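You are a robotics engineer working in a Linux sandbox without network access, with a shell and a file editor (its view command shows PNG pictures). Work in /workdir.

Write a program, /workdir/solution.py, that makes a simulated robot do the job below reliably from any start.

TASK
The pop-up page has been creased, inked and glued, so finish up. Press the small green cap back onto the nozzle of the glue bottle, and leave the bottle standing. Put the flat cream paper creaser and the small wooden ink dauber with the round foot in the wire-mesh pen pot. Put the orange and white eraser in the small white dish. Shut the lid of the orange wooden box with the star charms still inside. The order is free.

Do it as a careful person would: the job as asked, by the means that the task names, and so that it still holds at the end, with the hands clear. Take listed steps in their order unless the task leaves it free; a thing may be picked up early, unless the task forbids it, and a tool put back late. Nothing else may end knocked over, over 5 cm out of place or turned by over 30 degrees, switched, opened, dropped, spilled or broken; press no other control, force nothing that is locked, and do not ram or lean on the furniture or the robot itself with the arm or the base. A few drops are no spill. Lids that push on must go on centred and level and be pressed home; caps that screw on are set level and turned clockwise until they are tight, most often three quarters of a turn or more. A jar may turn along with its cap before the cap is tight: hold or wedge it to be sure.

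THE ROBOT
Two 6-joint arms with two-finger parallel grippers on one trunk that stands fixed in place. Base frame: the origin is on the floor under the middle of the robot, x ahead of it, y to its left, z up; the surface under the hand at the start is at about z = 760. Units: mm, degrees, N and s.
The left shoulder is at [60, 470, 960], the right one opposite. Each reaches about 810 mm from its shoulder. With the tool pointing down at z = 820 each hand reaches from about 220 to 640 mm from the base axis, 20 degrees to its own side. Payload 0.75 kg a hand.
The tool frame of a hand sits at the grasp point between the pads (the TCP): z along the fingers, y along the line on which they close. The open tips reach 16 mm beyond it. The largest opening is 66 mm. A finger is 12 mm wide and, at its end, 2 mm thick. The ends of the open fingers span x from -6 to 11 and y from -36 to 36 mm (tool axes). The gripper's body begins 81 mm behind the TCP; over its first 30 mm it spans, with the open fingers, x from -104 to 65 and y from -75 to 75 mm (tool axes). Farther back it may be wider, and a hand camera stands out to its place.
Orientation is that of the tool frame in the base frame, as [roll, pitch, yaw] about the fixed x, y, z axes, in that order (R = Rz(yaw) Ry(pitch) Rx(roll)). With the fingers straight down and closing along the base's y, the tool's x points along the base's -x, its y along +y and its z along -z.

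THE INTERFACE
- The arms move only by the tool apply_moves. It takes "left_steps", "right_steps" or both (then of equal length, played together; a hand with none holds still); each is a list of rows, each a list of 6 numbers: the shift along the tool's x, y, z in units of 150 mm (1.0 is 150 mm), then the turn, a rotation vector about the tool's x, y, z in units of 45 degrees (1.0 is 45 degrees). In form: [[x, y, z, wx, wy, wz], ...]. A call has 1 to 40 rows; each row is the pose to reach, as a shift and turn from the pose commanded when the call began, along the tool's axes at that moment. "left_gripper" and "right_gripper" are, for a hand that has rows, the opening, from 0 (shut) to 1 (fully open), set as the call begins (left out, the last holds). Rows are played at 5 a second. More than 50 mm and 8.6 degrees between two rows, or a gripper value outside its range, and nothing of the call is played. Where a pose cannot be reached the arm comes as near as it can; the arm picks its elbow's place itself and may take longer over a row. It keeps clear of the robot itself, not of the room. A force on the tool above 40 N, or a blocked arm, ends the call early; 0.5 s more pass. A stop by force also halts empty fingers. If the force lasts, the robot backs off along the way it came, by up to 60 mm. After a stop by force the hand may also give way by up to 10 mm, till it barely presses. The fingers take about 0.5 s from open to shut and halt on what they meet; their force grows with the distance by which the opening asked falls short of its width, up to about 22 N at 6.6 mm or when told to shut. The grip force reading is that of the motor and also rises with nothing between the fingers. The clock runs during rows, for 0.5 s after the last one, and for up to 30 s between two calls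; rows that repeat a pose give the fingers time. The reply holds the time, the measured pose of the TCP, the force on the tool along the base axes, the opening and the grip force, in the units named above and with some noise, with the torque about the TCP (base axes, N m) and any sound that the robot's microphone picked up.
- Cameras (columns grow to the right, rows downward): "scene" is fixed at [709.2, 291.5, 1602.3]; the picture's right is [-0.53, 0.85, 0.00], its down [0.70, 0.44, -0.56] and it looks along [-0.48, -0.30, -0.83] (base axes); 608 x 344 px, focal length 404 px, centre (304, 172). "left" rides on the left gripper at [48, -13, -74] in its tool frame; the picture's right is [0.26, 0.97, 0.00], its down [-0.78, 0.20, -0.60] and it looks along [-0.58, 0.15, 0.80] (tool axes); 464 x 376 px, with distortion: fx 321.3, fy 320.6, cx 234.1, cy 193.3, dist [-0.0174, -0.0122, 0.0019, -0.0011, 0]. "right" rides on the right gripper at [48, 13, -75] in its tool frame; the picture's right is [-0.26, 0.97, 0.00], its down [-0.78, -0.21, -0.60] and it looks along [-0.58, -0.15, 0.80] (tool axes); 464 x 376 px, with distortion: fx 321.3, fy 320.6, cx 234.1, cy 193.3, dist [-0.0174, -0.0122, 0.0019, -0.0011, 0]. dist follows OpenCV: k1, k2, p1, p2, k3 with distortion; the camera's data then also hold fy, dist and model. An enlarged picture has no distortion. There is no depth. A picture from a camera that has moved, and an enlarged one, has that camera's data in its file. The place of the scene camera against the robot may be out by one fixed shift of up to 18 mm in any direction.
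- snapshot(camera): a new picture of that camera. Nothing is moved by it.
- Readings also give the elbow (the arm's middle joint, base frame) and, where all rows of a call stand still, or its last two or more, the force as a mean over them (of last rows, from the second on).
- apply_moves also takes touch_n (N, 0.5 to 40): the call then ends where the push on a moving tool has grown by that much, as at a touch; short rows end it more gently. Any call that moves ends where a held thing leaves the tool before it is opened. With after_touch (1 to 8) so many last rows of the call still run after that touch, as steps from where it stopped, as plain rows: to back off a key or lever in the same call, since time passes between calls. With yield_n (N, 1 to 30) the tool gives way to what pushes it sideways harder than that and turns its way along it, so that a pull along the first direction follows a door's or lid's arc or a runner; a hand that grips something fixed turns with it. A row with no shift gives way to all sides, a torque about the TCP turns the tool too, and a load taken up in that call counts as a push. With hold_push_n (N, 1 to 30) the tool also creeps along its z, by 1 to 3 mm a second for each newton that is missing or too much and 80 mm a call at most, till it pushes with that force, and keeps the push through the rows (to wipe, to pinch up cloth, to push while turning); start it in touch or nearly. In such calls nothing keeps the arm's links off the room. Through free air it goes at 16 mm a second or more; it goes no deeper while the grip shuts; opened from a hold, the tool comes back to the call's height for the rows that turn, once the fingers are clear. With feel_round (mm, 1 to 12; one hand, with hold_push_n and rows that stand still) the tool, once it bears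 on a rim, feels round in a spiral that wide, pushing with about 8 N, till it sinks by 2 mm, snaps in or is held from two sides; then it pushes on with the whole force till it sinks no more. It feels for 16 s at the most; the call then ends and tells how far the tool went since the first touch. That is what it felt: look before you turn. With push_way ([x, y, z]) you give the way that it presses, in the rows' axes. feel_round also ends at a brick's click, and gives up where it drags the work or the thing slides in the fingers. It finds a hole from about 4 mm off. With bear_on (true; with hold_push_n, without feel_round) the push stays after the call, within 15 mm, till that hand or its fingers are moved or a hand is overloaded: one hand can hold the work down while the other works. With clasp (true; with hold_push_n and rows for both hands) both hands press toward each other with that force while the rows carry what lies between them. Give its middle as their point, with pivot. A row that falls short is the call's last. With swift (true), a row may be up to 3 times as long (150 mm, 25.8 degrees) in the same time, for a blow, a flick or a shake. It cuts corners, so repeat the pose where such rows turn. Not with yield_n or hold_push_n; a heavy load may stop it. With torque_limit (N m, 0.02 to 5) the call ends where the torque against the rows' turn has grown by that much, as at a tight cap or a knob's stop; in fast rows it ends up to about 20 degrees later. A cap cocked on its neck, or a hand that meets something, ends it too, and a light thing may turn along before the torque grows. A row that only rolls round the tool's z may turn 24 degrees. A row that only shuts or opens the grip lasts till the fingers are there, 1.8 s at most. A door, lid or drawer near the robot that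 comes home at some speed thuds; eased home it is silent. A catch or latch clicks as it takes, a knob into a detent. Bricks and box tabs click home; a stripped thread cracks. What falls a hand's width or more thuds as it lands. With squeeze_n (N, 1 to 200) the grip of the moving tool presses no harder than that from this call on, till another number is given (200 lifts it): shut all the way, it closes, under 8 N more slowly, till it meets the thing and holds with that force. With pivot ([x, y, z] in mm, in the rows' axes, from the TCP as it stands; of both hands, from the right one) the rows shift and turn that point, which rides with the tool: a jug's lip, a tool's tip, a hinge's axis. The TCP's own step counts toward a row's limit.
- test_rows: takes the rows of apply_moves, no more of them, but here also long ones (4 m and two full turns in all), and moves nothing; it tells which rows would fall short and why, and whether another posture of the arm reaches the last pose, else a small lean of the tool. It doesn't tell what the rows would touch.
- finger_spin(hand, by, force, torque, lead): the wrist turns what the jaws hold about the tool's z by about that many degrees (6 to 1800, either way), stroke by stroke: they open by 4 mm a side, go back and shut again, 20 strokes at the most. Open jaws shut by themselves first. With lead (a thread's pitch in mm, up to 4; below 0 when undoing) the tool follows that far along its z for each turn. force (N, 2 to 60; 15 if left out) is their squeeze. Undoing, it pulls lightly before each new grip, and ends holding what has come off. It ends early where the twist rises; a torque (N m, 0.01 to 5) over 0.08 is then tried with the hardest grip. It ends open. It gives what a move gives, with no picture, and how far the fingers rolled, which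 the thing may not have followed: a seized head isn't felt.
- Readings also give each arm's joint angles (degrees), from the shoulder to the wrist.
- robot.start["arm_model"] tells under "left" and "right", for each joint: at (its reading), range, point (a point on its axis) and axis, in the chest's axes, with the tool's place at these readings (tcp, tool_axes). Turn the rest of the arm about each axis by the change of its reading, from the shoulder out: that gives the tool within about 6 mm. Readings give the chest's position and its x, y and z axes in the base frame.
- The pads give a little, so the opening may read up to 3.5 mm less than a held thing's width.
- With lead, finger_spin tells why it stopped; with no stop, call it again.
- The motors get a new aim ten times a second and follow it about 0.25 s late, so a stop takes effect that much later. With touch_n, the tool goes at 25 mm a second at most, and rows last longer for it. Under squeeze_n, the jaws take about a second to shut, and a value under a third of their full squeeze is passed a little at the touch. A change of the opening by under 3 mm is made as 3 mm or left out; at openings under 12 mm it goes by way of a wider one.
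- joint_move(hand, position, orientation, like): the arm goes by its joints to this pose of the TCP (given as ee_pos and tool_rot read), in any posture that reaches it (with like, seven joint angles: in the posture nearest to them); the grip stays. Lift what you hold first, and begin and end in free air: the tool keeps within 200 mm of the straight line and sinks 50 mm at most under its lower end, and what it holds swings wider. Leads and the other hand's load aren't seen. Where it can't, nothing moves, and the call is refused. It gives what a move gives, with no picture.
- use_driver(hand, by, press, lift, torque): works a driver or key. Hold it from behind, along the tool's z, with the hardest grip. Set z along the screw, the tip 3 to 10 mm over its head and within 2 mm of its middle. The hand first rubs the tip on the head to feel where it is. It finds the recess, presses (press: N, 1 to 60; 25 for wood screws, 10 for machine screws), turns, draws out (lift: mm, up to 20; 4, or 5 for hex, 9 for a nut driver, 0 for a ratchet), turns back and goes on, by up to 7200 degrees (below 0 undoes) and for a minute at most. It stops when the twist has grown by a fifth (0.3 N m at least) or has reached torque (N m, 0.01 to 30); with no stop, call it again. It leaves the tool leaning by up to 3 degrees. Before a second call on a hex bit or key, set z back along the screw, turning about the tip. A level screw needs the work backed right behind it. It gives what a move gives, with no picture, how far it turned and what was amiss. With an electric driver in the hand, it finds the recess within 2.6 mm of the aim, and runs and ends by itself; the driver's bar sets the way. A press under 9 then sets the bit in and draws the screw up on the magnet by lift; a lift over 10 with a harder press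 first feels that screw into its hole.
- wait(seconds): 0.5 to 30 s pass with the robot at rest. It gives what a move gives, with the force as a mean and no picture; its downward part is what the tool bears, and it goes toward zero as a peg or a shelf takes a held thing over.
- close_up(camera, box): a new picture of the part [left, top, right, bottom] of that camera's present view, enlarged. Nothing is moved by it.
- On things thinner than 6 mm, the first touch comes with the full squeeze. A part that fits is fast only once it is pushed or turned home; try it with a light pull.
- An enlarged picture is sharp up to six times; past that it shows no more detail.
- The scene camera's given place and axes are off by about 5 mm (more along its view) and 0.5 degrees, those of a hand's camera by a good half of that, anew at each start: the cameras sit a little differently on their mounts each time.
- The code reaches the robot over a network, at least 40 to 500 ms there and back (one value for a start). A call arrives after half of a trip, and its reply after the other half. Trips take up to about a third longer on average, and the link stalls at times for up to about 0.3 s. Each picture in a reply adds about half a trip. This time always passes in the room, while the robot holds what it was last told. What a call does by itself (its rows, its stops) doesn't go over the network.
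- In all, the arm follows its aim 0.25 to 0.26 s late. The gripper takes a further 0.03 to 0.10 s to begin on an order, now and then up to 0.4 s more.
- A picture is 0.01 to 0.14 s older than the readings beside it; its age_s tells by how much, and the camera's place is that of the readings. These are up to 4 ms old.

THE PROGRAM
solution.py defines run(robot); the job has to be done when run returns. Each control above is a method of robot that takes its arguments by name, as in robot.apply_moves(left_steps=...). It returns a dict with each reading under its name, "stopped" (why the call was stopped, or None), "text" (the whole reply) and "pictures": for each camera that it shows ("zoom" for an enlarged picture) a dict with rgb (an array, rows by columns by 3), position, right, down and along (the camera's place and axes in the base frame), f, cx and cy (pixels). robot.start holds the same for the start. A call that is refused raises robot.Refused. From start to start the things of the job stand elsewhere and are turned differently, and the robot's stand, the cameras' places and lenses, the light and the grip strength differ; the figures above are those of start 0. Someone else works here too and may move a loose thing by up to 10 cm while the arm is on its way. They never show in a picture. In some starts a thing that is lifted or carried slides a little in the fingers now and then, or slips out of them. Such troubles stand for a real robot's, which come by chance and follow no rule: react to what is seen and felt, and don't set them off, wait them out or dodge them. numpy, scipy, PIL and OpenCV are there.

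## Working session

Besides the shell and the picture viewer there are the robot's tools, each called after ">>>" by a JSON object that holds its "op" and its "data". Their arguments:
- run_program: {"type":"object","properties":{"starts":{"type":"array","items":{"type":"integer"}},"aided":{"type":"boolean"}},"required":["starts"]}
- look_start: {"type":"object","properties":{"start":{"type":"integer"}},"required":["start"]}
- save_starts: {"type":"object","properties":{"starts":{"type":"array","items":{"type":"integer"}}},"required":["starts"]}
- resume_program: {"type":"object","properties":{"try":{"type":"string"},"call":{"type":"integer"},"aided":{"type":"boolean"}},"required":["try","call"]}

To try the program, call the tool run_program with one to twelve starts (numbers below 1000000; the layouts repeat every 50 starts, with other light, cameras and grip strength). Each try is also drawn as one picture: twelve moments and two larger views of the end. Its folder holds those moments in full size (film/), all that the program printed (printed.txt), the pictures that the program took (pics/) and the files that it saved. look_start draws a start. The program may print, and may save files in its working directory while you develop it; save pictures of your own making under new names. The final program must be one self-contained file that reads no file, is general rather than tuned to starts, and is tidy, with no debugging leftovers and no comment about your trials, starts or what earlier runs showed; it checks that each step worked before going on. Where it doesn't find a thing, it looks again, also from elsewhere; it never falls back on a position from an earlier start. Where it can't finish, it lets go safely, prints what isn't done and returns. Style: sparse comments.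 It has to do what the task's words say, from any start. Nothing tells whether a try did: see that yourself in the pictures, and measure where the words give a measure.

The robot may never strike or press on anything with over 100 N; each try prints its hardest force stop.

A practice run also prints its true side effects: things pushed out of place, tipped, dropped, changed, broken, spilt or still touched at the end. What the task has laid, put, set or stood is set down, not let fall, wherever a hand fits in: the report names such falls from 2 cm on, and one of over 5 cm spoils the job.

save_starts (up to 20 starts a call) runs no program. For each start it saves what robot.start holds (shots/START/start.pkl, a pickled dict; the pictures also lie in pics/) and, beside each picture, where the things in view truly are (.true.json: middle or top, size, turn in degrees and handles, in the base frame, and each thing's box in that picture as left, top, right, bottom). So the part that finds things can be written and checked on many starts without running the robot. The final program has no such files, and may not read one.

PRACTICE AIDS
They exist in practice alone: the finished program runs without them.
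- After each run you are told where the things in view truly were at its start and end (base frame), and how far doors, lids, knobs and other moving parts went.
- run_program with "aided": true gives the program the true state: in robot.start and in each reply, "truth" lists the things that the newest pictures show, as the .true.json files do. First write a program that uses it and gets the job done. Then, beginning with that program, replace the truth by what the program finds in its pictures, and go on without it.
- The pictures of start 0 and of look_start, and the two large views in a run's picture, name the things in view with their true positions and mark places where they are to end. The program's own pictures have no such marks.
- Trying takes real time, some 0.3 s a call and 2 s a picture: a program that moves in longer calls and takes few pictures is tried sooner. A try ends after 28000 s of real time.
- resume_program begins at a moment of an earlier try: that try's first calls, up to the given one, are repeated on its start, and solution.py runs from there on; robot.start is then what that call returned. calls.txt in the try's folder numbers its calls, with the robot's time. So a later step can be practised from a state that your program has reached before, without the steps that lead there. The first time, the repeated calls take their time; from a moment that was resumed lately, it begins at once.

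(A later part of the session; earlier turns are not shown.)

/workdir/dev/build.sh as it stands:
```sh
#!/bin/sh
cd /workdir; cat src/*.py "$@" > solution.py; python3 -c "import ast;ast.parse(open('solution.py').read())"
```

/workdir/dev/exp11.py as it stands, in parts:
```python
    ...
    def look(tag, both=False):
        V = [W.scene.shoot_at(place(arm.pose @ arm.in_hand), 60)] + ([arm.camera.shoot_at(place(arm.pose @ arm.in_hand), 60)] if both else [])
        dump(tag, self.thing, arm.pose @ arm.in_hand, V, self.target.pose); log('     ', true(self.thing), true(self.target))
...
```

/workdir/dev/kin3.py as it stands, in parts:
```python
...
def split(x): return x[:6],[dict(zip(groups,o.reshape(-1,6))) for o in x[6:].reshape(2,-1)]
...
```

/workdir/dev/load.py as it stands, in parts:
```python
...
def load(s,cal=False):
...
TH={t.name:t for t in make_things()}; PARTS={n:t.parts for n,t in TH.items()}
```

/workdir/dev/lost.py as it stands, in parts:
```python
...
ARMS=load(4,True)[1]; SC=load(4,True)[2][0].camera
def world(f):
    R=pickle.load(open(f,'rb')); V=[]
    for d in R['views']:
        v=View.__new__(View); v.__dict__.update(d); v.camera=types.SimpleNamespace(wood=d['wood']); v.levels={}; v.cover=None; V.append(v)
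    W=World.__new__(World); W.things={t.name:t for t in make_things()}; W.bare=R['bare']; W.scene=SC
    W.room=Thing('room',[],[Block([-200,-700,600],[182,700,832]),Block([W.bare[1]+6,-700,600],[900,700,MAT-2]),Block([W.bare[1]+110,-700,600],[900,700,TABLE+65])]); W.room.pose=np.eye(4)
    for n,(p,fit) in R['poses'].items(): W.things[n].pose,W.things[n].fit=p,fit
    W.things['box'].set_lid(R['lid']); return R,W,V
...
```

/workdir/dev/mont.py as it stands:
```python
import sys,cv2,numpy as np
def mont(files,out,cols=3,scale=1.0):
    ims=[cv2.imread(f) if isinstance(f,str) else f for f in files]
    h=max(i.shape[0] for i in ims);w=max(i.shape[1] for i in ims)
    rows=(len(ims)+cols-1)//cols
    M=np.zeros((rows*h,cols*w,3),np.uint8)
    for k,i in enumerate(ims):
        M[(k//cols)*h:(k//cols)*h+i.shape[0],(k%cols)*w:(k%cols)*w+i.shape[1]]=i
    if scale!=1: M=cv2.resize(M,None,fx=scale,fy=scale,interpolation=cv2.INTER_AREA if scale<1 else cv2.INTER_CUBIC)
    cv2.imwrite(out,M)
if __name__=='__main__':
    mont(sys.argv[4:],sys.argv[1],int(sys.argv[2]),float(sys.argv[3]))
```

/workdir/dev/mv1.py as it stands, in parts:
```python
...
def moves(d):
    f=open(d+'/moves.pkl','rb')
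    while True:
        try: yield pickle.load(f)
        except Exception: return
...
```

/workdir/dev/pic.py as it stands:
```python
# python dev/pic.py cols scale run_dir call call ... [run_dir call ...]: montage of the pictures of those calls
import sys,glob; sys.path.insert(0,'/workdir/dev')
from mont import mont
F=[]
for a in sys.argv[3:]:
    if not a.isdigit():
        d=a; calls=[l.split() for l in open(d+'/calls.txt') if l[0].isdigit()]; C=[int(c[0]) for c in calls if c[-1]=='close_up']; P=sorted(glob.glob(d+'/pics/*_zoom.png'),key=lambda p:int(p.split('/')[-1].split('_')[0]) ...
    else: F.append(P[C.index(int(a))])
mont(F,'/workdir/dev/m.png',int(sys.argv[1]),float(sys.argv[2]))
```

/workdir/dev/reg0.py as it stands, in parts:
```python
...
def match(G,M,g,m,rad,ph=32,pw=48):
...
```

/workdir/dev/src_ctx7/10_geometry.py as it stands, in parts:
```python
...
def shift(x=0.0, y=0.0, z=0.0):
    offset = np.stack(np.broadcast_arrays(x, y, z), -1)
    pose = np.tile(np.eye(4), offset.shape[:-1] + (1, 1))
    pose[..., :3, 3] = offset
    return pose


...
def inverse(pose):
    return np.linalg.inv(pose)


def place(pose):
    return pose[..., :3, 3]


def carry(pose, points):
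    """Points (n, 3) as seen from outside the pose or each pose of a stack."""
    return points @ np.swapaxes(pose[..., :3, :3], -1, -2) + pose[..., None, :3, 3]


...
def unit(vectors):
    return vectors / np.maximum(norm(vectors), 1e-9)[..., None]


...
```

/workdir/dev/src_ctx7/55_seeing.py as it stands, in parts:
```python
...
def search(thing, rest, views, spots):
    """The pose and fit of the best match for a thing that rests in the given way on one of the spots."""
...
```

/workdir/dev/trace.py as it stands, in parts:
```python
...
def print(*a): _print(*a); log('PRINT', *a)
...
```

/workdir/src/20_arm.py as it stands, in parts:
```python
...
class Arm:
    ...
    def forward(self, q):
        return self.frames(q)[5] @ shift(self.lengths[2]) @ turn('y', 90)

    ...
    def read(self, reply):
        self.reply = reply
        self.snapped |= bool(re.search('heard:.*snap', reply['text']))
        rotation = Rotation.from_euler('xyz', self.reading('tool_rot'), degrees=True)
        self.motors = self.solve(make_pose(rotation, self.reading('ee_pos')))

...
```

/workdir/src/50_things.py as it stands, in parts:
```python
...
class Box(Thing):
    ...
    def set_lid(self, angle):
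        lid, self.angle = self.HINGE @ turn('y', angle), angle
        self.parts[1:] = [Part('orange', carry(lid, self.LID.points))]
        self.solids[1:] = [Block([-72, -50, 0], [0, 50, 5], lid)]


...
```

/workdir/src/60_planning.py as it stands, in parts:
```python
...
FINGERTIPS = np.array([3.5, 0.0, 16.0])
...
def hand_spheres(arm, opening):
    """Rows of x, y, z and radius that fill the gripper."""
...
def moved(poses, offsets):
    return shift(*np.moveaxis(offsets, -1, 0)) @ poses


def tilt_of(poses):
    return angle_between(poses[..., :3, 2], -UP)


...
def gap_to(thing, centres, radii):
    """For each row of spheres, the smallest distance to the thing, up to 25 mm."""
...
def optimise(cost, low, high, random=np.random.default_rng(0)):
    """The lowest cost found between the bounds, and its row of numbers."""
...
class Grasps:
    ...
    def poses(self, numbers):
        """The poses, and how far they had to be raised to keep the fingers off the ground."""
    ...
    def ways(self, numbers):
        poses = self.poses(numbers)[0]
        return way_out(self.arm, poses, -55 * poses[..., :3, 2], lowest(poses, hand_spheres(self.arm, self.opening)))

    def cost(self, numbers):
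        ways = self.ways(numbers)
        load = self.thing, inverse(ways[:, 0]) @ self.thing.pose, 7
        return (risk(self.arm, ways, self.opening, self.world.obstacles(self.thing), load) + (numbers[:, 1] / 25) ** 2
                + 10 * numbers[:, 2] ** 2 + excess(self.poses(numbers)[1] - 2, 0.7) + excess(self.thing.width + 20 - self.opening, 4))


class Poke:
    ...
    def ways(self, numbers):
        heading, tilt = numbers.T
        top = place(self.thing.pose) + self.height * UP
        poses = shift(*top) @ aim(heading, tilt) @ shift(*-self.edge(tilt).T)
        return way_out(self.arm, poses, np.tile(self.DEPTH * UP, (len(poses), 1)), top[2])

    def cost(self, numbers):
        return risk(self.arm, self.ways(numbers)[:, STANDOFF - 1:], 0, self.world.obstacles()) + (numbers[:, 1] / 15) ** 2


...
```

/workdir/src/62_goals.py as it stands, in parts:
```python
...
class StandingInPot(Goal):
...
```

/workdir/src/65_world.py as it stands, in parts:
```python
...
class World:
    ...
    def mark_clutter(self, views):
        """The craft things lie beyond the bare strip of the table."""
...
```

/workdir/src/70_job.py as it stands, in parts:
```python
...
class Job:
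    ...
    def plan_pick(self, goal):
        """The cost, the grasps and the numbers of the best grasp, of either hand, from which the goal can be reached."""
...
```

```bash
cd /workdir; awk '$1>=186' runs/037_start49/calls.txt | awk '{printf "%s:%s:%s ", $1,$2,substr($4,1,1)}'; ls runs/037_start49/film
```

```text
186:373.7:a 187:375.1:a 188:377.9:a 189:380.2:a 190:381.4:a 191:383.4:a 192:385.5:a 193:386.6:a 194:388.2:a 195:389.5:a 196:389.9:c 197:393.2:a 198:393.5:c 199:398.6:a 200:402.0:a 201:402.4:c 202:402.8:c 203:403.7:c 204:406.2:a 205:406.6:c 206:407.0:c 207:407.8:c 208:409.1:a 209:411.2:a 210:413.0:a 211:415.1:a 212:418.3:a 213:420.1:a 214:424.4:a 215:424.7:c 216:425.2:c 217:425.9:c 218:428.5:a 219:428.8:c 220:429.3:c 221:430.1:c 222:430.7:c 223:431.1:c 224:432.8:a 225:435.9:a 226:436.2:c 227:436.6:c 228:439.0:a 229:445.6:a 230:449.3:a 231:451.7:a 232:457.9:a 233:462.4:a 234:462.7:c 235:467.1:a 236:467.4:c 237:473.4:a 238:478.1:a 239:478.4:c 240:478.9:c 241:479.8:c 242:483.0:a 243:483.3:c 244:483.8:c 245:484.7:c 246:486.1:a 247:488.1:a 248:489.9:a 249:491.9:a 250:496.0:a 251:501.3:a 252:501.7:c 253:502.3:c 254:503.0:c 255:505.3:a 256:505.6:c 257:506.0:c 258:506.7:c 259:507.2:c 260:507.7:c 261:509.7:a 262:511.1:a 263:512.6:a 264:514.0:a 265:515.4:a 266:518.7:a 267:519.0:c 268:519.5:c 269:522.3:a 270:524.3:a 271:528.2:a 272:530.4:a 273:532.1:a 274:534.7:a 275:535.0:c 276:541.5:a 277:541.8:c 00_0s.png
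01_24s.png
02_44s.png
03_77s.png
04_107s.png
05_140s.png
06_195s.png
07_256s.png
08_319s.png
09_394s.png
10_462s.png
11_542s.png
```

View /workdir/runs/037_start49/film.png

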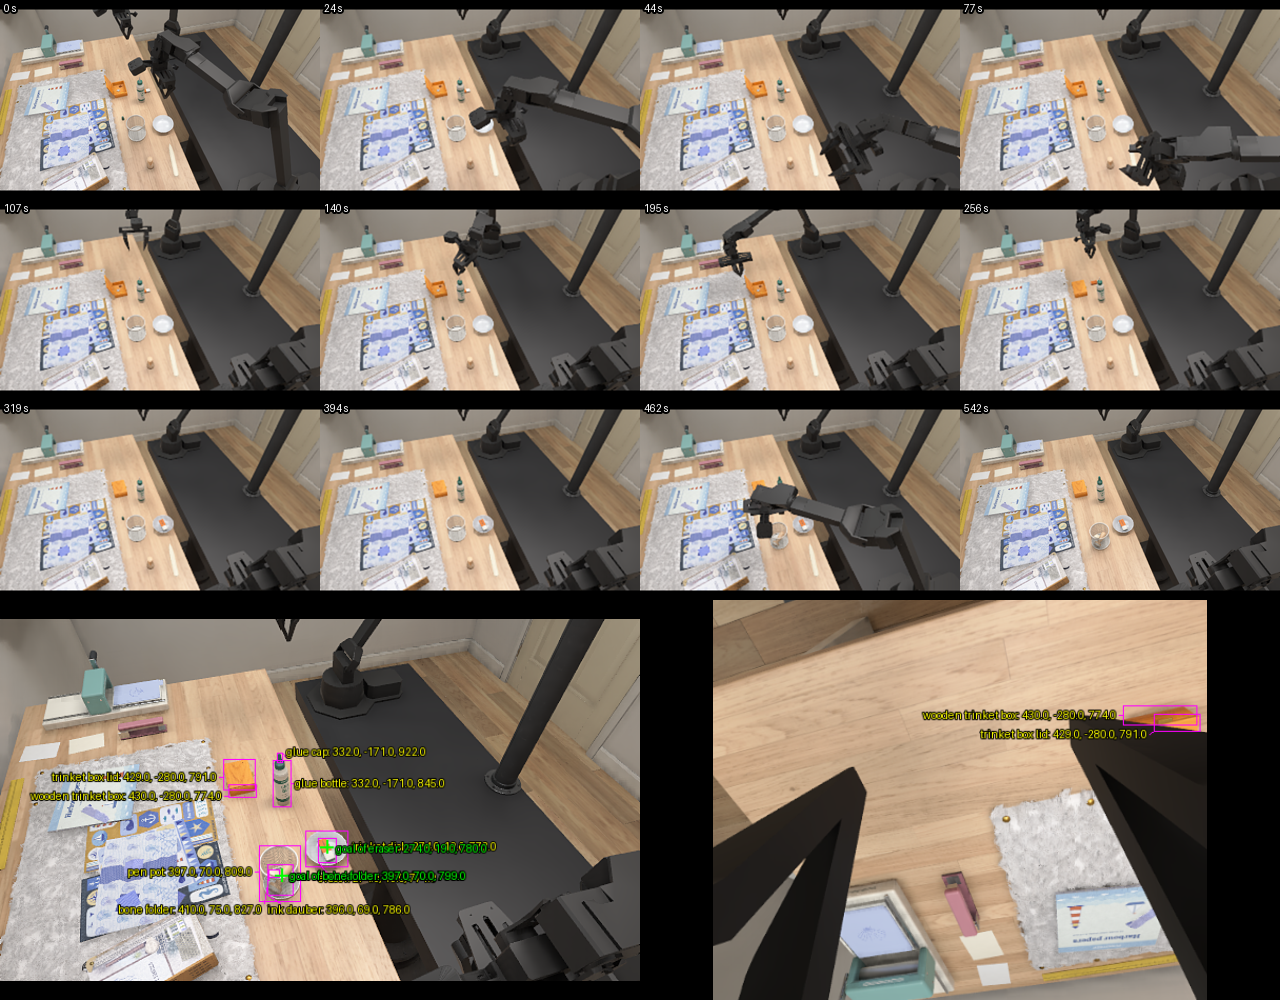

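```bash
cd /workdir && python3 dev/pic.py 4 .62 runs/037_start49 219 221 222 223 226 227 234 236; cat src/20_arm.py
```

```text
# ---------------------------------------------------------------- arms

OPENING = 66.0
SCATTER = np.array([0.08, 0.2, 0.15, 0.1, 0.1, 0.1])
STIFFNESS = np.array([43.0, 265, 227, 10, 37, 10])  # N m a radian


class Arm:
    """One arm. The motors read the joint angles less self.offsets; self.flaws bend the arm a little more."""

    def __init__(self, robot, side):
        self.robot, self.side = robot, side
        self.sign = 1 if side == 'left' else -1
        model = robot.start['arm_model'][side]
        points = np.array(model['point']) + robot.start['chest position']
        tool = make_pose(Rotation.from_matrix(np.transpose(model['tool_axes'])),
                         np.add(model['tcp'], robot.start['chest position']))
        self.shoulder = points[1]
        self.lengths = norm(np.diff([points[1], points[3], points[5], place(tool)], axis=0))
        self.motors = self.solve(tool)
        self.limits = self._limits(model)
        self.command, self.command_known = self.motors.copy(), False
        self.offsets, self.flaws = np.zeros(6), np.zeros(self.flaw_basis(self.motors).shape[1])
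        self.camera = Camera(robot, self)
        self.reply, self.snapped = robot.start, False

    def _limits(self, model):
        joints = [0, 1, 3, 4, 5, 6]
        axes = [frame[:3, k] for frame, k in zip(self.frames(self.motors), (2, 1, 1, 0, 1, 0))]
        sense = np.sign(np.sum(axes * np.array(model['axis'])[joints], axis=1))
        ends = np.array(model['range'])[joints] - np.array(model['at'])[joints, None]
        limits = np.sort(self.motors[:, None] + sense[:, None] * ends) + [6, -6]
        # Keep off the stretched elbow and the straight wrist.
        limits[2, 0], limits[4, 0] = 24, 14
        return limits

    def frames(self, q):
        q = np.moveaxis(q, -1, 0)
        waist = shift(*self.shoulder) @ turn('z', q[0])
        upper = waist @ turn('y', q[1])
        elbow = upper @ shift(self.lengths[0]) @ turn('y', q[2])
        forearm = elbow @ turn('x', q[3])
        wrist = forearm @ shift(self.lengths[1]) @ turn('y', q[4])
        return waist, upper, elbow, forearm, wrist, wrist @ turn('x', q[5])

    def forward(self, q):
        return self.frames(q)[5] @ shift(self.lengths[2]) @ turn('y', 90)

    def solve(self, pose):
        a, b, c = self.lengths
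        d = place(pose) - c * pose[..., :3, 2] - self.shoulder
        waist = np.arctan2(d[..., 1], d[..., 0])
        elbow = np.arccos(np.clip((norm(d) ** 2 - a * a - b * b) / (2 * a * b), -1, 1))
        upper = -np.arctan2(d[..., 2], norm(d[..., :2])) - np.arctan2(b * np.sin(elbow), a + b * np.cos(elbow))
        m = turn('y', -np.degrees(upper + elbow)) @ turn('z', -np.degrees(waist)) @ pose @ turn('y', -90)
        return np.degrees(np.stack([waist, upper, elbow, np.arctan2(m[..., 1, 0], -m[..., 2, 0]),
                                    np.arccos(np.clip(m[..., 0, 0], -1, 1)),
                                    np.arctan2(m[..., 0, 1], m[..., 0, 2])], -1))

    def flaw_basis(self, q):
        """How likely faults of the links and gears shift and turn the tool, one in each column."""
        columns, tool = [], inverse(self.forward(q))
        for frame, angle in zip(tool @ self.frames(q), np.radians(q)):
            axes = frame[:3, :3]
            shifts = np.vstack([axes, np.zeros((3, 3))])
            turns = np.vstack([np.radians(np.cross(place(frame), axes.T)).T, axes])
            fault = np.hstack([0.5 * shifts, 0.15 * turns])
            columns += [fault, fault * np.sin(angle), fault * np.cos(angle)]
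        return np.hstack(columns)

    def flaw(self, q):
        return nudge(self.flaw_basis(q) @ self.flaws)

    def joints_for(self, pose):
        return self.solve(pose @ inverse(self.flaw(self.solve(pose))))

    def leeway(self, q):
        """Degrees left to the nearest joint limit."""
        motors = q - self.offsets
        return np.minimum(motors - self.limits[:, 0], self.limits[:, 1] - motors).min(-1)

    @property
    def joints(self):
        return self.motors + self.offsets

    @property
    def pose(self):
        return self.forward(self.joints) @ self.flaw(self.joints)

    @property
    def width(self):
        return self.reading('width')

    def reading(self, name):
        return np.array(self.reply[f'{self.side}_{name}'], float)

    def read(self, reply):
        self.reply = reply
        self.snapped |= bool(re.search('heard:.*snap', reply['text']))
        rotation = Rotation.from_euler('xyz', self.reading('tool_rot'), degrees=True)
        self.motors = self.solve(make_pose(rotation, self.reading('ee_pos')))

    def anchor(self):
        """Rows are steps from the commanded pose, which only a joint move makes known. Needs free air."""
        if not self.command_known:
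            pose = self.forward(self.motors)
            angles = Rotation.from_matrix(pose[:3, :3]).as_euler('xyz', degrees=True)
            self.command, self.command_known = self.motors.copy(), True
            self.read(self.robot.joint_move(hand=self.side, position=place(pose).tolist(), orientation=angles.tolist(),
                                            like=self.reading('joint angles').tolist()))

    def play(self, commands, **options):
        """Plays rows of motor angles. Returns why they were cut short, if they were."""
        commands = self._within_step_limits(commands)
        for first in range(0, len(commands), 40):
            part = np.array(commands[first:first + 40])
            steps = inverse(self.forward(self.command)) @ self.forward(part)
            rows = [(as_vector(step) / np.repeat([150, 45], 3)).tolist() for step in steps]
            reply = self.robot.apply_moves(**{f'{self.side}_steps': rows}, **options)
            self.read(reply)
            stopped = reply['stopped'] or ('out of reach' if 'approached as far as' in reply['text'] else None)
            if stopped:
                self.command, self.command_known = self.motors.copy(), False
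                return stopped
            self.command = part[-1]
        return None

    def _within_step_limits(self, commands):
        rows = []
        for before, row in zip([self.command, *commands], commands):
            step = as_vector(inverse(self.forward(before)) @ self.forward(row))
            rows.extend(subdivide(np.array([before, row]), int(max(norm(step[:3]) / 44, norm(step[3:]) / 7.6)) + 1)[1:])
        return rows

    def friction(self, q):
        """How far the command has to lead each joint to turn it backward, and forward."""
        reach = norm((place(self.frames(q)[4]) - self.shoulder)[:2])
        return (-np.array([0.13, 0.35 + reach / 230, 0.68, 0.17, 0.27, 0.17]),
                np.array([0.13, 0.0, 0.08, 0.15, 0.27, 0.17]))

    def follow(self, path, step=30.0, **options):
        """Moves through joint angles, leading each joint by the lag that its friction causes."""
        fine = subdivide(np.vstack([self.joints, path]), 40)
        poses = self.forward(fine)
        spans = np.maximum(norm(np.diff(place(poses), axis=0)) / step,
                           norm(np.diff(poses[:, :3, :3], axis=0).reshape(-1, 9)) / 0.15)
        progress = np.r_[0, np.cumsum(spans)]
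        count = int(progress[-1]) + 1
        # The last rows of a long move are shorter, so that the arm does not overshoot.
        marks = np.arange(1, count + 1) if count < 3 else np.r_[1:count, count - 0.4, count - 0.1, count]
        rows = np.stack([np.interp(marks * progress[-1] / count, progress, joint) for joint in fine.T], -1)
        lag, commands = self.command - self.motors, []
        for before, row in zip([self.joints, *rows], rows):
            lag = np.clip(lag + 25 * (row - before), *self.friction(row))
            commands.append(row - self.offsets + lag)
        return self.play(commands, **options)

    def line(self, target, start=None):
        """Joint angles along the straight way to the target."""
        start = self.pose if start is None else start
        way = as_vector(inverse(start) @ target)
        count = int(max(norm(way[:3]) / 10, norm(way[3:]) / 5)) + 1
        return np.array([self.joints_for(start @ nudge(way * k / count)) for k in range(1, count + 1)])

    def jacobian(self, point):
        """Millimetres by which a point of the tool moves for each degree of each joint."""
        points = carry(self.forward(self.joints + 0.01 * np.eye(7, 6)), point[None])[:, 0]
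        return (points[:6] - points[6]).T / 0.01

    def settle(self, goal, point, slack, tries=6):
        """Brings a point of the tool to within the slack of the goal, in each axis, as the readings tell.

        A joint that moves stops a little off its aim, so only as few joints move as are worth it.
        """
        for _ in range(tries):
            error, slopes = (goal - carry(self.pose, point[None])[0]) / slack, self.jacobian(point) / np.reshape(slack, (-1, 1))
            if norm(error) < 1:
                break
            choices = []
            for moving in itertools.product((0, 1), (0, 1), (0, 1), (0, 1), (0, 1), [0]):
                own = slopes * moving
                step = np.linalg.solve(own.T @ own + np.diag([0.1, 0.1, 0.1, 2, 2, 2]), own.T @ error)
                choices.append((error @ (error - own @ step) + np.sum((own * SCATTER) ** 2), step))
            wanted = min(choices, key=lambda choice: choice[0])[1]
            if not wanted.any():
                break
            lag, (backward, forward) = self.command - self.motors, self.friction(self.joints)
            lag = np.select([wanted > 0, wanted < 0], [np.maximum(lag, forward - 0.1), np.minimum(lag, backward + 0.1)], lag)
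            self.play([self.motors + wanted + np.clip(lag, backward - 0.4, forward + 0.4)] * 3)

    def height(self, point):
        return carry(self.pose, point[None])[0, 2]

    def sink(self, point, height):
        """Lowers a point of the tool with the shoulder alone, so that friction keeps the other joints in place."""
        depth = max(self.height(point) - height, 0)
        commands = np.tile(self.motors + np.mean(self.friction(self.joints), 0), (int(depth / 2.5) + 1, 1))
        commands[:, 1] = self.motors[1] - np.linspace(0, depth, len(commands) + 1)[1:] / self.jacobian(point)[2, 1]
        return self.play(commands)

    def press(self, pose, point, forces, enough=lambda: False):
        """Pushes a point of the tool down with each force in turn, keeps the soft joints from yielding sideways, and eases off."""
        lead = self.command - self.motors
        for force in [*forces, 0]:
            if force and enough():
                continue
            wanted = self.joints_for(shift(z=self.height(point) - carry(pose, point[None])[0, 2]) @ pose)
            lead += 0.6 * (wanted - self.joints)
            torques = -force * np.degrees(self.jacobian(point)[2]) / 1000
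            if self.play([wanted - self.offsets + lead + np.degrees(torques / STIFFNESS)] * 2):
                break

    def grip(self, opening, rows=3):
        """A stop by force halts the fingers and relaxes the arm, so they are then told once more."""
        for _ in range(2):
            if not self.play([self.command] * rows, **{f'{self.side}_gripper': min(float(opening) / OPENING, 1.0)}):
                break


def subdivide(corners, parts):
    marks = np.linspace(0, len(corners) - 1, (len(corners) - 1) * parts + 1)
    return np.stack([np.interp(marks, np.arange(len(corners)), column) for column in corners.T], -1)
```

View /workdir/dev/m.png

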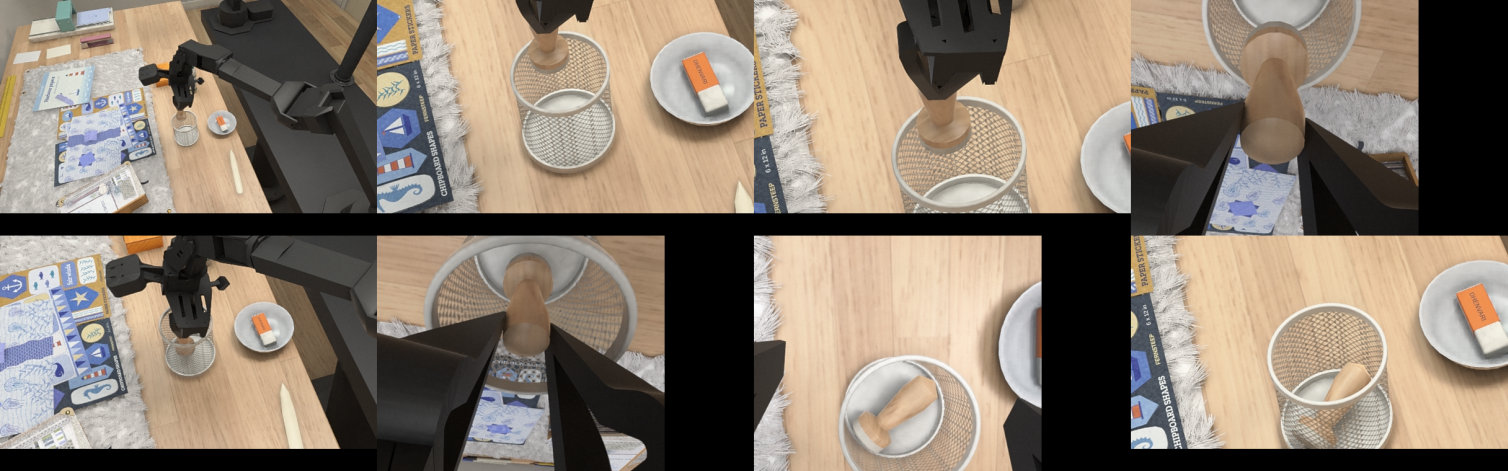

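```bash
cd /workdir && head -3 runs/037_start49/calls.txt; cat > solution.py <<'E'
def run(robot):
    s = robot.start
    print({k: s[k] for k in ('time_s', 'left_ee_pos', 'left_tool_rot', 'left_wrist_force', 'left_width', 'left_grasp_force', 'stopped') if k in s})
    print([l for l in s['text'].split('\n') if l and not l.startswith(('left_', 'right_', 'time_s', 'chest', 'truth'))][:4])
    r = robot.close_up(camera='scene', box=[200, 130, 400, 260])
    for t in r.get('truth') or []:
        if t['name'] in ('pen pot', 'ink dauber'): print(t['name'], t['centre'], t['tilt'])
    robot.close_up(camera='left', box=[0, 0, 464, 376])
E
```

```text
1 1.0 s joint_move
2 2.1 s joint_move
3 5.5 s apply_moves
```

>>> {"op": "resume_program", "data": {"try": "runs/037_start49", "call": 228, "aided": true}}

```text
start 49: the program ran to its end; ended at 440 s after 2 calls; force stops 0; side effects: ink dauber is still touched; pen pot is still touched; picture: runs/038_start49/film.png
truly, at the start (base frame, mm): eraser middle [300.0, -229.0, 766.0], turned 178.0 degrees; trinket dish middle [274.0, 19.0, 773.0], turned -3.0 degrees; glue bottle middle [332.0, -171.0, 845.0], turned -52.0 degrees; ink dauber middle [386.0, 189.0, 795.0], turned -69.0 degrees; pen pot middle [403.0, 25.0, 809.0], turned -22.0 degrees; trinket box lid middle [480.0, -280.0, 821.0], turned to 110.0 degrees (shut 0.0, open 110.0); bone folder middle [287.0, 190.0, 763.0], turned 81.0 degrees; wooden trinket box middle [430.0, -280.0, 774.0], turned -90.0 degrees; star charm middle [423.0, -310.0, 765.0], turned -41.0 degrees; glue cap middle [450.0, -80.0, 771.0], turned -90.0 degrees; star charm middle [422.0, -252.0, 765.0], turned -81.0 degrees; star charm middle [438.0,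 -281.0, 765.0], turned -61.0 degrees; sailing boat chipboard shape middle [548.0, -17.0, 775.0], turned -90.0 degrees; seahorse chipboard shape middle [560.0, 49.0, 775.0], turned -90.0 degrees; lighthouse chipboard shape middle [562.0, 20.0, 775.0], turned -90.0 degrees; kelp sticker middle [543.0, -204.0, 774.0], its own corners [[529.0, -175.0, 774.0], [529.0, -232.0, 774.0], [557.0, -232.0, 774.0], [557.0, -175.0, 774.0]], 100% lying open
truly, at the end (base frame, mm): eraser middle [274.0, 19.0, 771.0], turned 93.0 degrees; trinket dish middle [274.0, 19.0, 773.0], turned -4.0 degrees; glue bottle middle [332.0, -171.0, 845.0], turned -52.0 degrees; ink dauber middle [411.0, 25.0, 800.0], turned -125.0 degrees; pen pot middle [403.0, 25.0, 809.0], turned -22.0 degrees; trinket box lid middle [429.0, -280.0, 791.0], turned to -0.0 degrees (shut 0.0, open 110.0); bone folder middle [287.0, 190.0, 763.0], turned 81.0 degrees; sailing boat chipboard shape middle [548.0, -17.0, 775.0], turned -90.0 degrees; seahorse chipboard shape middle [560.0, 49.0, 775.0], turned -90.0 degrees; lighthouse chipboard shape middle [562.0, 20.0, 775.0], turned -90.0 degrees; kelp chipboard shape middle [550.0, -61.0, 775.0], turned -90.0 degrees; glue cap middle [332.0, -171.0, 922.0], turned 158.0 degrees; starfish sticker middle [571.0, -142.0, 774.0], its own corners [[551.0, -116.0, 774.0], [551.0, -168.0, 774.0], [601.0, -168.0, 774.0], [601.0, -116.0, 774.0]], 100% lying open; jellyfish chipboard shape middle [655.0, 42.0, 775.0], turned -90.0 degrees; chipboard backing board middle [667.0, -2.0, 773.0], turned -90.0 degrees; kelp sticker middle [543.0, -204.0, 774.0], its own corners [[529.0, -175.0, 774.0], [529.0, -232.0, 774.0], [557.0, -232.0, 774.0], [557.0, -175.0, 774.0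]], 100% lying open
truly, parts that move: trinket box lid turns from 0 (shut) to 110 (open) degrees: 110 at the start, -0 to 110 on the way, -0 at the end; journal cover turns from 0 (shut) to 190 (open) degrees: -0 at the start, -0 to -0 on the way, -0 at the end; first journal insert turns from 0 (shut) to 180 (open) degrees: -0 at the start, -0 to -0 on the way, -0 at the end; second journal insert turns from 0 (shut) to 175 (open) degrees: -0 at the start, -0 to -0 on the way, -0 at the end; third journal insert turns from 0 (shut) to 160 (open) degrees: -0 at the start, -0 to -0 on the way, -0 at the end
{'time_s': 439.0, 'left_ee_pos': [409.5, 26.2, 834.1], 'left_tool_rot': [-176.4, 10.0, 176.9], 'left_wrist_force': [9.8, -15.2, 11.6], 'left_width': 22.2, 'left_grasp_force': 19.9, 'stopped': None}
["left joints allow a turn about the tool's z of: [220.0, -120.0]"]
ink dauber [411.0, 25.0, 800.0] 1
pen pot [403.0, 25.0, 809.0] 0
```

>>> {"op": "resume_program", "data": {"try": "runs/037_start49", "call": 229, "aided": true}}

```text
start 49: the program ran to its end; ended at 447 s after 2 calls; force stops 0; side effects: ink dauber is still touched; pen pot is still touched; picture: runs/039_start49/film.png
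truly, at the start (base frame, mm): eraser middle [300.0, -229.0, 766.0], turned 178.0 degrees; trinket dish middle [274.0, 19.0, 773.0], turned -3.0 degrees; glue bottle middle [332.0, -171.0, 845.0], turned -52.0 degrees; ink dauber middle [386.0, 189.0, 795.0], turned -69.0 degrees; pen pot middle [403.0, 25.0, 809.0], turned -22.0 degrees; trinket box lid middle [480.0, -280.0, 821.0], turned to 110.0 degrees (shut 0.0, open 110.0); bone folder middle [287.0, 190.0, 763.0], turned 81.0 degrees; wooden trinket box middle [430.0, -280.0, 774.0], turned -90.0 degrees; star charm middle [423.0, -310.0, 765.0], turned -41.0 degrees; glue cap middle [450.0, -80.0, 771.0], turned -90.0 degrees; star charm middle [422.0, -252.0, 765.0], turned -81.0 degrees; star charm middle [438.0, -281.0, 765.0], turned -61.0 degrees; sailing boat chipboard shape middle [548.0, -17.0, 775.0], turned -90.0 degrees; seahorse chipboard shape middle [560.0, 49.0, 775.0], turned -90.0 degrees; lighthouse chipboard shape middle [562.0, 20.0, 775.0], turned -90.0 degrees; kelp sticker middle [543.0, -204.0, 774.0], its own corners [[529.0, -175.0, 774.0], [529.0, -232.0, 774.0], [557.0, -232.0, 774.0], [557.0, -175.0, 774.0]], 100% lying open
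truly, at the end (base frame, mm): eraser middle [274.0, 19.0, 771.0], turned 93.0 degrees; trinket dish middle [274.0, 19.0, 773.0], turned -4.0 degrees; glue bottle middle [332.0, -171.0, 845.0], turned -52.0 degrees; ink dauber middle [411.0, 25.0, 800.0], turned -125.0 degrees; pen pot middle [403.0, 25.0, 809.0], turned -22.0 degrees; trinket box lid middle [429.0, -280.0, 791.0], turned to -0.0 degrees (shut 0.0, open 110.0); bone folder middle [287.0, 190.0, 763.0], turned 81.0 degrees; sailing boat chipboard shape middle [548.0, -17.0, 775.0], turned -90.0 degrees; seahorse chipboard shape middle [560.0, 49.0, 775.0], turned -90.0 degrees; lighthouse chipboard shape middle [562.0, 20.0, 775.0], turned -90.0 degrees; kelp chipboard shape middle [550.0, -61.0, 775.0], turned -90.0 degrees; glue cap middle [332.0, -171.0, 922.0], turned 158.0 degrees; starfish sticker middle [571.0, -142.0, 774.0], its own corners [[551.0, -116.0, 774.0], [551.0, -168.0, 774.0], [601.0, -168.0, 774.0], [601.0, -116.0, 774.0]], 100% lying open; jellyfish chipboard shape middle [655.0, 42.0, 775.0], turned -90.0 degrees; chipboard backing board middle [667.0, -2.0, 773.0], turned -90.0 degrees; kelp sticker middle [543.0, -204.0, 774.0], its own corners [[529.0, -175.0, 774.0], [529.0, -232.0, 774.0], [557.0, -232.0, 774.0], [557.0, -175.0, 774.0]], 100% lying open
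truly, parts that move: trinket box lid turns from 0 (shut) to 110 (open) degrees: 110 at the start, -0 to 110 on the way, -0 at the end
{'time_s': 445.6, 'left_ee_pos': [409.4, 26.2, 834.2], 'left_tool_rot': [-176.4, 10.0, 176.9], 'left_wrist_force': [0.0, -1.9, 6.9], 'left_width': 22.2, 'left_grasp_force': 0.1, 'stopped': None}
["left joints allow a turn about the tool's z of: [220.0, -120.0]"]
ink dauber [411.0, 25.0, 800.0] 1
pen pot [403.0, 25.0, 809.0] 0
```

>>> {"op": "resume_program", "data": {"try": "runs/037_start49", "call": 230, "aided": true}}

```text
start 49: the program ran to its end; ended at 450 s after 2 calls; force stops 0; side effects: pen pot was pushed out of place; ink dauber is still touched; pen pot is still touched; ink dauber does not stay where it was left; picture: runs/040_start49/film.png
truly, at the start (base frame, mm): eraser middle [300.0, -229.0, 766.0], turned 178.0 degrees; trinket dish middle [274.0, 19.0, 773.0], turned -3.0 degrees; glue bottle middle [332.0, -171.0, 845.0], turned -52.0 degrees; ink dauber middle [386.0, 189.0, 795.0], turned -69.0 degrees; pen pot middle [403.0, 25.0, 809.0], turned -22.0 degrees; trinket box lid middle [480.0, -280.0, 821.0], turned to 110.0 degrees (shut 0.0, open 110.0); bone folder middle [287.0, 190.0, 763.0], turned 81.0 degrees; wooden trinket box middle [430.0, -280.0, 774.0], turned -90.0 degrees; star charm middle [423.0, -310.0, 765.0], turned -41.0 degrees; glue cap middle [450.0, -80.0, 771.0], turned -90.0 degrees; star charm middle [422.0, -252.0, 765.0], turned -81.0 degrees; star charm middle [438.0, -281.0, 765.0], turned -61.0 degrees; sailing boat chipboard shape middle [548.0, -17.0, 775.0], turned -90.0 degrees; seahorse chipboard shape middle [560.0, 49.0, 775.0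], turned -90.0 degrees; lighthouse chipboard shape middle [562.0, 20.0, 775.0], turned -90.0 degrees; kelp sticker middle [543.0, -204.0, 774.0], its own corners [[529.0, -175.0, 774.0], [529.0, -232.0, 774.0], [557.0, -232.0, 774.0], [557.0, -175.0, 774.0]], 100% lying open
truly, at the end (base frame, mm): eraser middle [274.0, 19.0, 771.0], turned 93.0 degrees; trinket dish middle [274.0, 19.0, 773.0], turned -4.0 degrees; glue bottle middle [332.0, -171.0, 845.0], turned -52.0 degrees; ink dauber middle [409.0, 25.0, 910.0], turned -125.0 degrees; pen pot middle [402.0, 26.0, 918.0], turned -22.0 degrees; trinket box lid middle [429.0, -280.0, 791.0], turned to -0.0 degrees (shut 0.0, open 110.0); bone folder middle [287.0, 190.0, 763.0], turned 81.0 degrees; sailing boat chipboard shape middle [548.0, -17.0, 775.0], turned -90.0 degrees; seahorse chipboard shape middle [560.0, 49.0, 775.0], turned -90.0 degrees; lighthouse chipboard shape middle [562.0, 20.0, 775.0], turned -90.0 degrees; kelp chipboard shape middle [550.0, -61.0, 775.0], turned -90.0 degrees; starfish sticker middle [571.0, -142.0, 774.0], its own corners [[551.0, -116.0, 774.0], [551.0, -168.0, 774.0], [601.0, -168.0, 774.0], [601.0, -116.0, 774.0]], 100% lying open; jellyfish chipboard shape middle [655.0, 42.0, 775.0], turned -90.0 degrees; chipboard backing board middle [667.0, -2.0, 773.0], turned -90.0 degrees; kelp sticker middle [543.0, -204.0, 774.0], its own corners [[529.0, -175.0, 774.0], [529.0, -232.0, 774.0], [557.0, -232.0, 774.0], [557.0, -175.0, 774.0]], 100% lying open; journal cover middle [668.0, 178.0, 827.0], turned to -0.0 degrees (shut 0.0, open 190.0)
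truly, parts that move: trinket box lid turns from 0 (shut) to 110 (open) degrees: 110 at the start, -0 to 110 on the way, -0 at the end; journal cover turns from 0 (shut) to 190 (open) degrees: -0 at the start, -0 to -0 on the way, -0 at the end
{'time_s': 449.3, 'left_ee_pos': [407.2, 26.7, 942.5], 'left_tool_rot': [-176.6, 9.0, 175.8], 'left_wrist_force': [-2.2, 2.3, -10.1], 'left_width': 22.4, 'left_grasp_force': 0.0, 'stopped': None}
["left joints allow a turn about the tool's z of: [220.0, -120.0]"]
ink dauber [409.0, 26.0, 909.0] 0
pen pot [402.0, 26.0, 918.0] 0
```

```bash
cd /workdir && dev/build.sh
python3 - <<'E'
import glob,re,collections,numpy as np
D=collections.defaultdict(list)
for f in sorted(glob.glob('runs/02[3-9]_start*/trace.txt')+glob.glob('runs/036_start*/trace.txt')):
    L=open(f).read().split('\n')
    for i,l in enumerate(L):
        if re.match(r'#\d+ put ',l):
            g=[x for x in L[:i] if re.match(r'#\d+ grip ',x)]; nxt=[x for x in L[i:] if x.startswith('reached')]
            name=nxt[0].split()[1] if nxt else '?'
            m=re.match(r'#\d+ grip (\d+) .* tip \[(.*?)\] .* w (\S+)',g[-1]); prev=[x for x in g if ' grip 0 ' in x][-1]
            D[name].append((round(float(m[3])-float(prev.split()[-1]),1),float(m[2].split()[2]),f[5:-10]))
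for n,v in D.items():
    print(n,len(v),'opened by',np.percentile([x[0] for x in v],[0,5,25,50,100]),'tip z',np.percentile([x[1] for x in v],[0,5,50,100]).round(1),sorted(v)[:4])
print(sorted((x[1],x[0]) for x in D['dauber'])[:12])
E
cat > dev/potgap.py <<'E'
exec(open('/workdir/dev/lost.py').read().split("if __name__")[0])
R,W,V=world('runs/033_start42/look.pkl'); W.room.solids[1:]=[]; W.mark_clutter([v for v in V if v.cam!='scene'])
J=Job.__new__(Job); J.arms=ARMS; J.world=W; J.things=W.things; t,pot=W.things['dauber'],W.things['pot']; W.things['box'].set_lid(0)
for px,py,dx,dy in [(403,25,386,189),(502,152,506,315),(485,4,476,122),(439,66,441,146),(505,80,472,236),(368,192,470,117),(341,65,435,234)]:
    pot.pose,t.pose=shift(px,py,760),shift(dx,dy,760); W.things['dish'].pose=shift(290,-60,760); W.things['cap'].pose=None; W.things['bottle'].pose=shift(480,-120,760)
    goal=StandingInPot(t,pot,W); c,g,u=J.plan_pick(goal); arm=g.arm; h=inverse(g.poses(u[None])[0][0])@t.pose
    c2,n=optimise(lambda n:goal.cost(arm,n,h),goal.LOW,goal.HIGH); way=goal.ways(arm,n[None],h)[0]; S=hand_spheres(arm,t.width+goal.RELEASE)
    print('cost %.1f'%c,arm.side,'grasp',u,'put',n,'tilt %.0f'%tilt_of(way[0]),'tip z %.1f'%carry(way[0],FINGERTIPS[None])[0,2],'gap %.1f'%gap_to(pot,carry(way[0],S[:,:3])[None],S[:,3])[0],flush=True)
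E
export OMP_NUM_THREADS=1 OPENBLAS_NUM_THREADS=1; python3 dev/potgap.py
```

```text
eraser 58 opened by [11.7 11.8 11.9 12.  12.2] tip z [764.3 765.1 767.3 780. ] [(11.7, 765.3, '027_start113'), (11.8, 765.3, '036_start226'), (11.8, 765.9, '023_start25'), (11.8, 766.5, '028_start75')]
cap 57 opened by [ 8.6  10.98 11.8  11.9  12.2 ] tip z [905.9 906.9 910.8 930.5] [(8.6, 930.5, '036_start207'), (10.7, 925.6, '025_start57'), (10.9, 914.5, '036_start226'), (11.0, 912.2, '024_start1')]
dauber 58 opened by [ 2.5    3.025  4.05   4.8   12.1  ] tip z [813.8 816.2 820.2 827.7] [(2.5, 818.9, '026_start64'), (2.5, 819.7, '027_start77'), (2.6, 818.3, '028_start50'), (3.1, 822.6, '026_start62')]
creaser 57 opened by [11.8 11.8 12.  12.  12.3] tip z [858.9 865.1 878.3 899.2] [(11.8, 871.6, '024_start2'), (11.8, 872.3, '027_start72'), (11.8, 877.0, '029_start51'), (11.8, 885.8, '026_start68')]
[(813.8, 11.7), (813.8, 11.8), (813.9, 11.8), (816.6, 11.9), (818.0, 4.5), (818.1, 4.5), (818.3, 2.6), (818.6, 4.9), (818.7, 3.5), (818.7, 4.8), (818.7, 4.8), (818.9, 2.5)]
cost 6.2 left grasp [164.1   7.6   0.1   0.8] put [131.2   0.6   1.5  -4.4   3.7] tilt 8 tip z 823.8 gap 6.4
cost 5.4 left grasp [-0.   7.3 -0.1  1. ] put [-16.6  -0.    3.5  -0.3   3. ] tilt 7 tip z 823.9 gap 6.5
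cost 10.2 left grasp [30.8 30.   0.1  0.7] put [-89.    1.8  10.4 -14.9   4.9] tilt 28 tip z 825.1 gap 4.9
cost 6.1 left grasp [87.6  9.4 -0.   0.7] put [-158.2    0.4    2.7   -5.1    4. ] tilt 9 tip z 823.4 gap 6.2
cost 6.8 left grasp [15.8 11.8 -0.1  1. ] put [-59.6  -2.4   6.5  -7.    5. ] tilt 14 tip z 826.7 gap 7.1
cost 5.2 left grasp [ 6.5  3.9 -0.1  1. ] put [-4.8 -0.8  1.5  0.3  3.7] tilt 5 tip z 824.9 gap 7.2
cost 5.2 left grasp [74.8  3.3 -0.   1. ] put [180.   -0.4  -0.5   0.4   3.4] tilt 3 tip z 824.5 gap 7.1
```

```bash
cd /workdir && cat > dev/potgap2.py <<'E'
exec(open('/workdir/dev/lost.py').read().split("if __name__")[0])
import re
pot=TH['pot']; rows=[]
for d in sys.argv[1:]:
    L=open(d+'/trace.txt').read().split('\n'); M={}; f=open(d+'/moves.pkl','rb')
    while True:
        try: m=pickle.load(f); M[m['call']]=m
        except Exception: break
    for i,l in enumerate(L):
        nxt=[x for x in L[i:] if x.startswith('reached')]
        if not(re.match(r'#\d+ put ',l) and nxt and nxt[0].split()[1]=='dauber'): continue
        g=[x for x in L[:i] if re.match(r'#\d+ grip ',x)]; m=re.match(r'#(\d+) grip (\d+) .* tip \[(.*?)\] .* w (\S+)',g[-1]); held=float([x for x in g if ' grip 0 ' in x][-1].split()[-1])
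        if float(m[2])>32 or int(m[1]) not in M: continue
        mv=M[int(m[1])]; arm=ARMS[mv['side']=='right']; T=arm.forward(mv['m1']+mv['off']); tip=np.array(m[3].split(),float); T=moved(T,tip-carry(T,FINGERTIPS[None])[0])
        p=re.search(r'call \d+ \[(.*?)\]',[x for x in L[:i] if 'track pot' in x][-1])[1].split(); pot.pose=shift(float(p[0]),float(p[1]),760)
        S=hand_spheres(arm,float(m[4])); S=S[S[:,2]>-75]; gaps=[gap_to(pot,carry(T,s[:,:3])[None],s[:,3])[0] for s in(S[S[:,1]<0],S[S[:,1]>0])]
        ax=T[:3,3]+T[:3,2]*(858-T[2,3])/T[2,2]-place(pot.pose); off=[ax[:2]@unit(T[:2,k]) for k in(0,1)]
        rows.append((float(m[4])-held,int(m[2]),float(m[4]),tip[2],tilt_of(T),*gaps,sum(gaps)/2,*off))
rows=np.array(sorted(rows)); print('opened asked got tipz tilt gapA gapB mean offx offy'); print(rows[:22]); print('...'); print(rows[22::3])
E
export OMP_NUM_THREADS=1 OPENBLAS_NUM_THREADS=1; python3 dev/potgap2.py runs/02[4-9]_start* runs/036_start* 2>&1 | tail -45
```

```text
opened asked got tipz tilt gapA gapB mean offx offy
[[  2.5  26.   24.  819.7  17.8   5.7   6.    5.8  -4.4   0.8]
 [  2.5  27.   24.4 818.9  12.3   5.6   6.1   5.9  -2.8  -0.1]
 [  2.6  27.   24.4 818.3   3.6   5.4   4.9   5.1  -2.3   0.3]
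 [  3.1  26.   24.7 822.6   9.5   7.2   6.4   6.8  -5.5   0.4]
 [  3.2  27.   24.8 820.9  18.7   5.8   6.2   6.   -3.5  -0.2]
 [  3.3  27.   24.9 820.3  14.1   5.9   6.4   6.1  -3.6  -0.1]
 [  3.3  26.   24.3 819.6   3.9   7.2   5.2   6.2  -1.1   1.3]
 [  3.5  27.   25.2 821.1  19.1   6.2   5.4   5.8  -6.    0.2]
 [  3.6  27.   25.6 819.3  10.8   5.4   5.3   5.4  -3.1   0.4]
 [  3.7  26.   25.2 819.8   1.7   5.9   5.3   5.6  -1.2   0.4]
 [  3.8  26.   25.2 822.1  20.5   6.2   5.4   5.8  -3.8   0.1]
 [  3.9  26.   25.7 827.7  15.3   5.3   7.2   6.2  -9.6  -1.2]
 [  4.   26.   25.4 824.9  27.2   5.5   4.6   5.   -4.8   1.8]
 [  4.2  27.   25.8 818.9   7.3   5.4   5.2   5.3  -1.8   0.2]
 [  4.4  26.   26.  821.4  11.2   6.6   5.5   6.1  -4.3   0.8]
 [  4.4  26.   26.  825.3   3.2   8.3   7.8   8.   -2.3   0.2]
 [  4.4  26.   25.6 820.4   2.9   6.6   4.8   5.7   0.2   1.4]
 [  4.5  27.   26.2 818.    9.6   4.4   3.9   4.1  -3.8   0.4]
 [  4.5  27.   26.3 818.1   6.3   4.5   3.7   4.1  -3.3   0.6]
 [  4.6  26.   25.7 820.2  18.    5.4   5.6   5.5  -4.9   0.1]
 [  4.6  26.   26.  821.    3.9   5.6   6.3   5.9  -1.7  -0.1]
 [  4.7  26.   26.  821.2   5.6   6.    6.2   6.1  -1.7  -0.2]]
...
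[[  4.8  26.   25.9 820.    2.2   6.9   4.    5.4   0.1   1.7]
 [  4.8  26.   26.1 818.7   1.3   4.6   5.    4.8  -1.1  -0.2]
 [  4.9  27.   26.5 818.6   8.8   3.9   4.7   4.3  -3.7  -0.4]
 [  5.   26.   26.3 820.1   0.7   5.7   4.6   5.2   0.9   0.7]
 [  5.1  26.   26.4 819.9   8.    5.7   4.7   5.2  -1.3   0.6]
 [  5.1  26.   26.4 821.9  11.4   5.1   6.1   5.6  -1.7  -0.5]
 [  5.1  26.   26.5 822.3  15.1   6.    5.3   5.7  -3.1   0.9]
 [  5.2  26.   26.6 821.5   2.7   6.6   5.    5.8  -1.8   1.5]]
```

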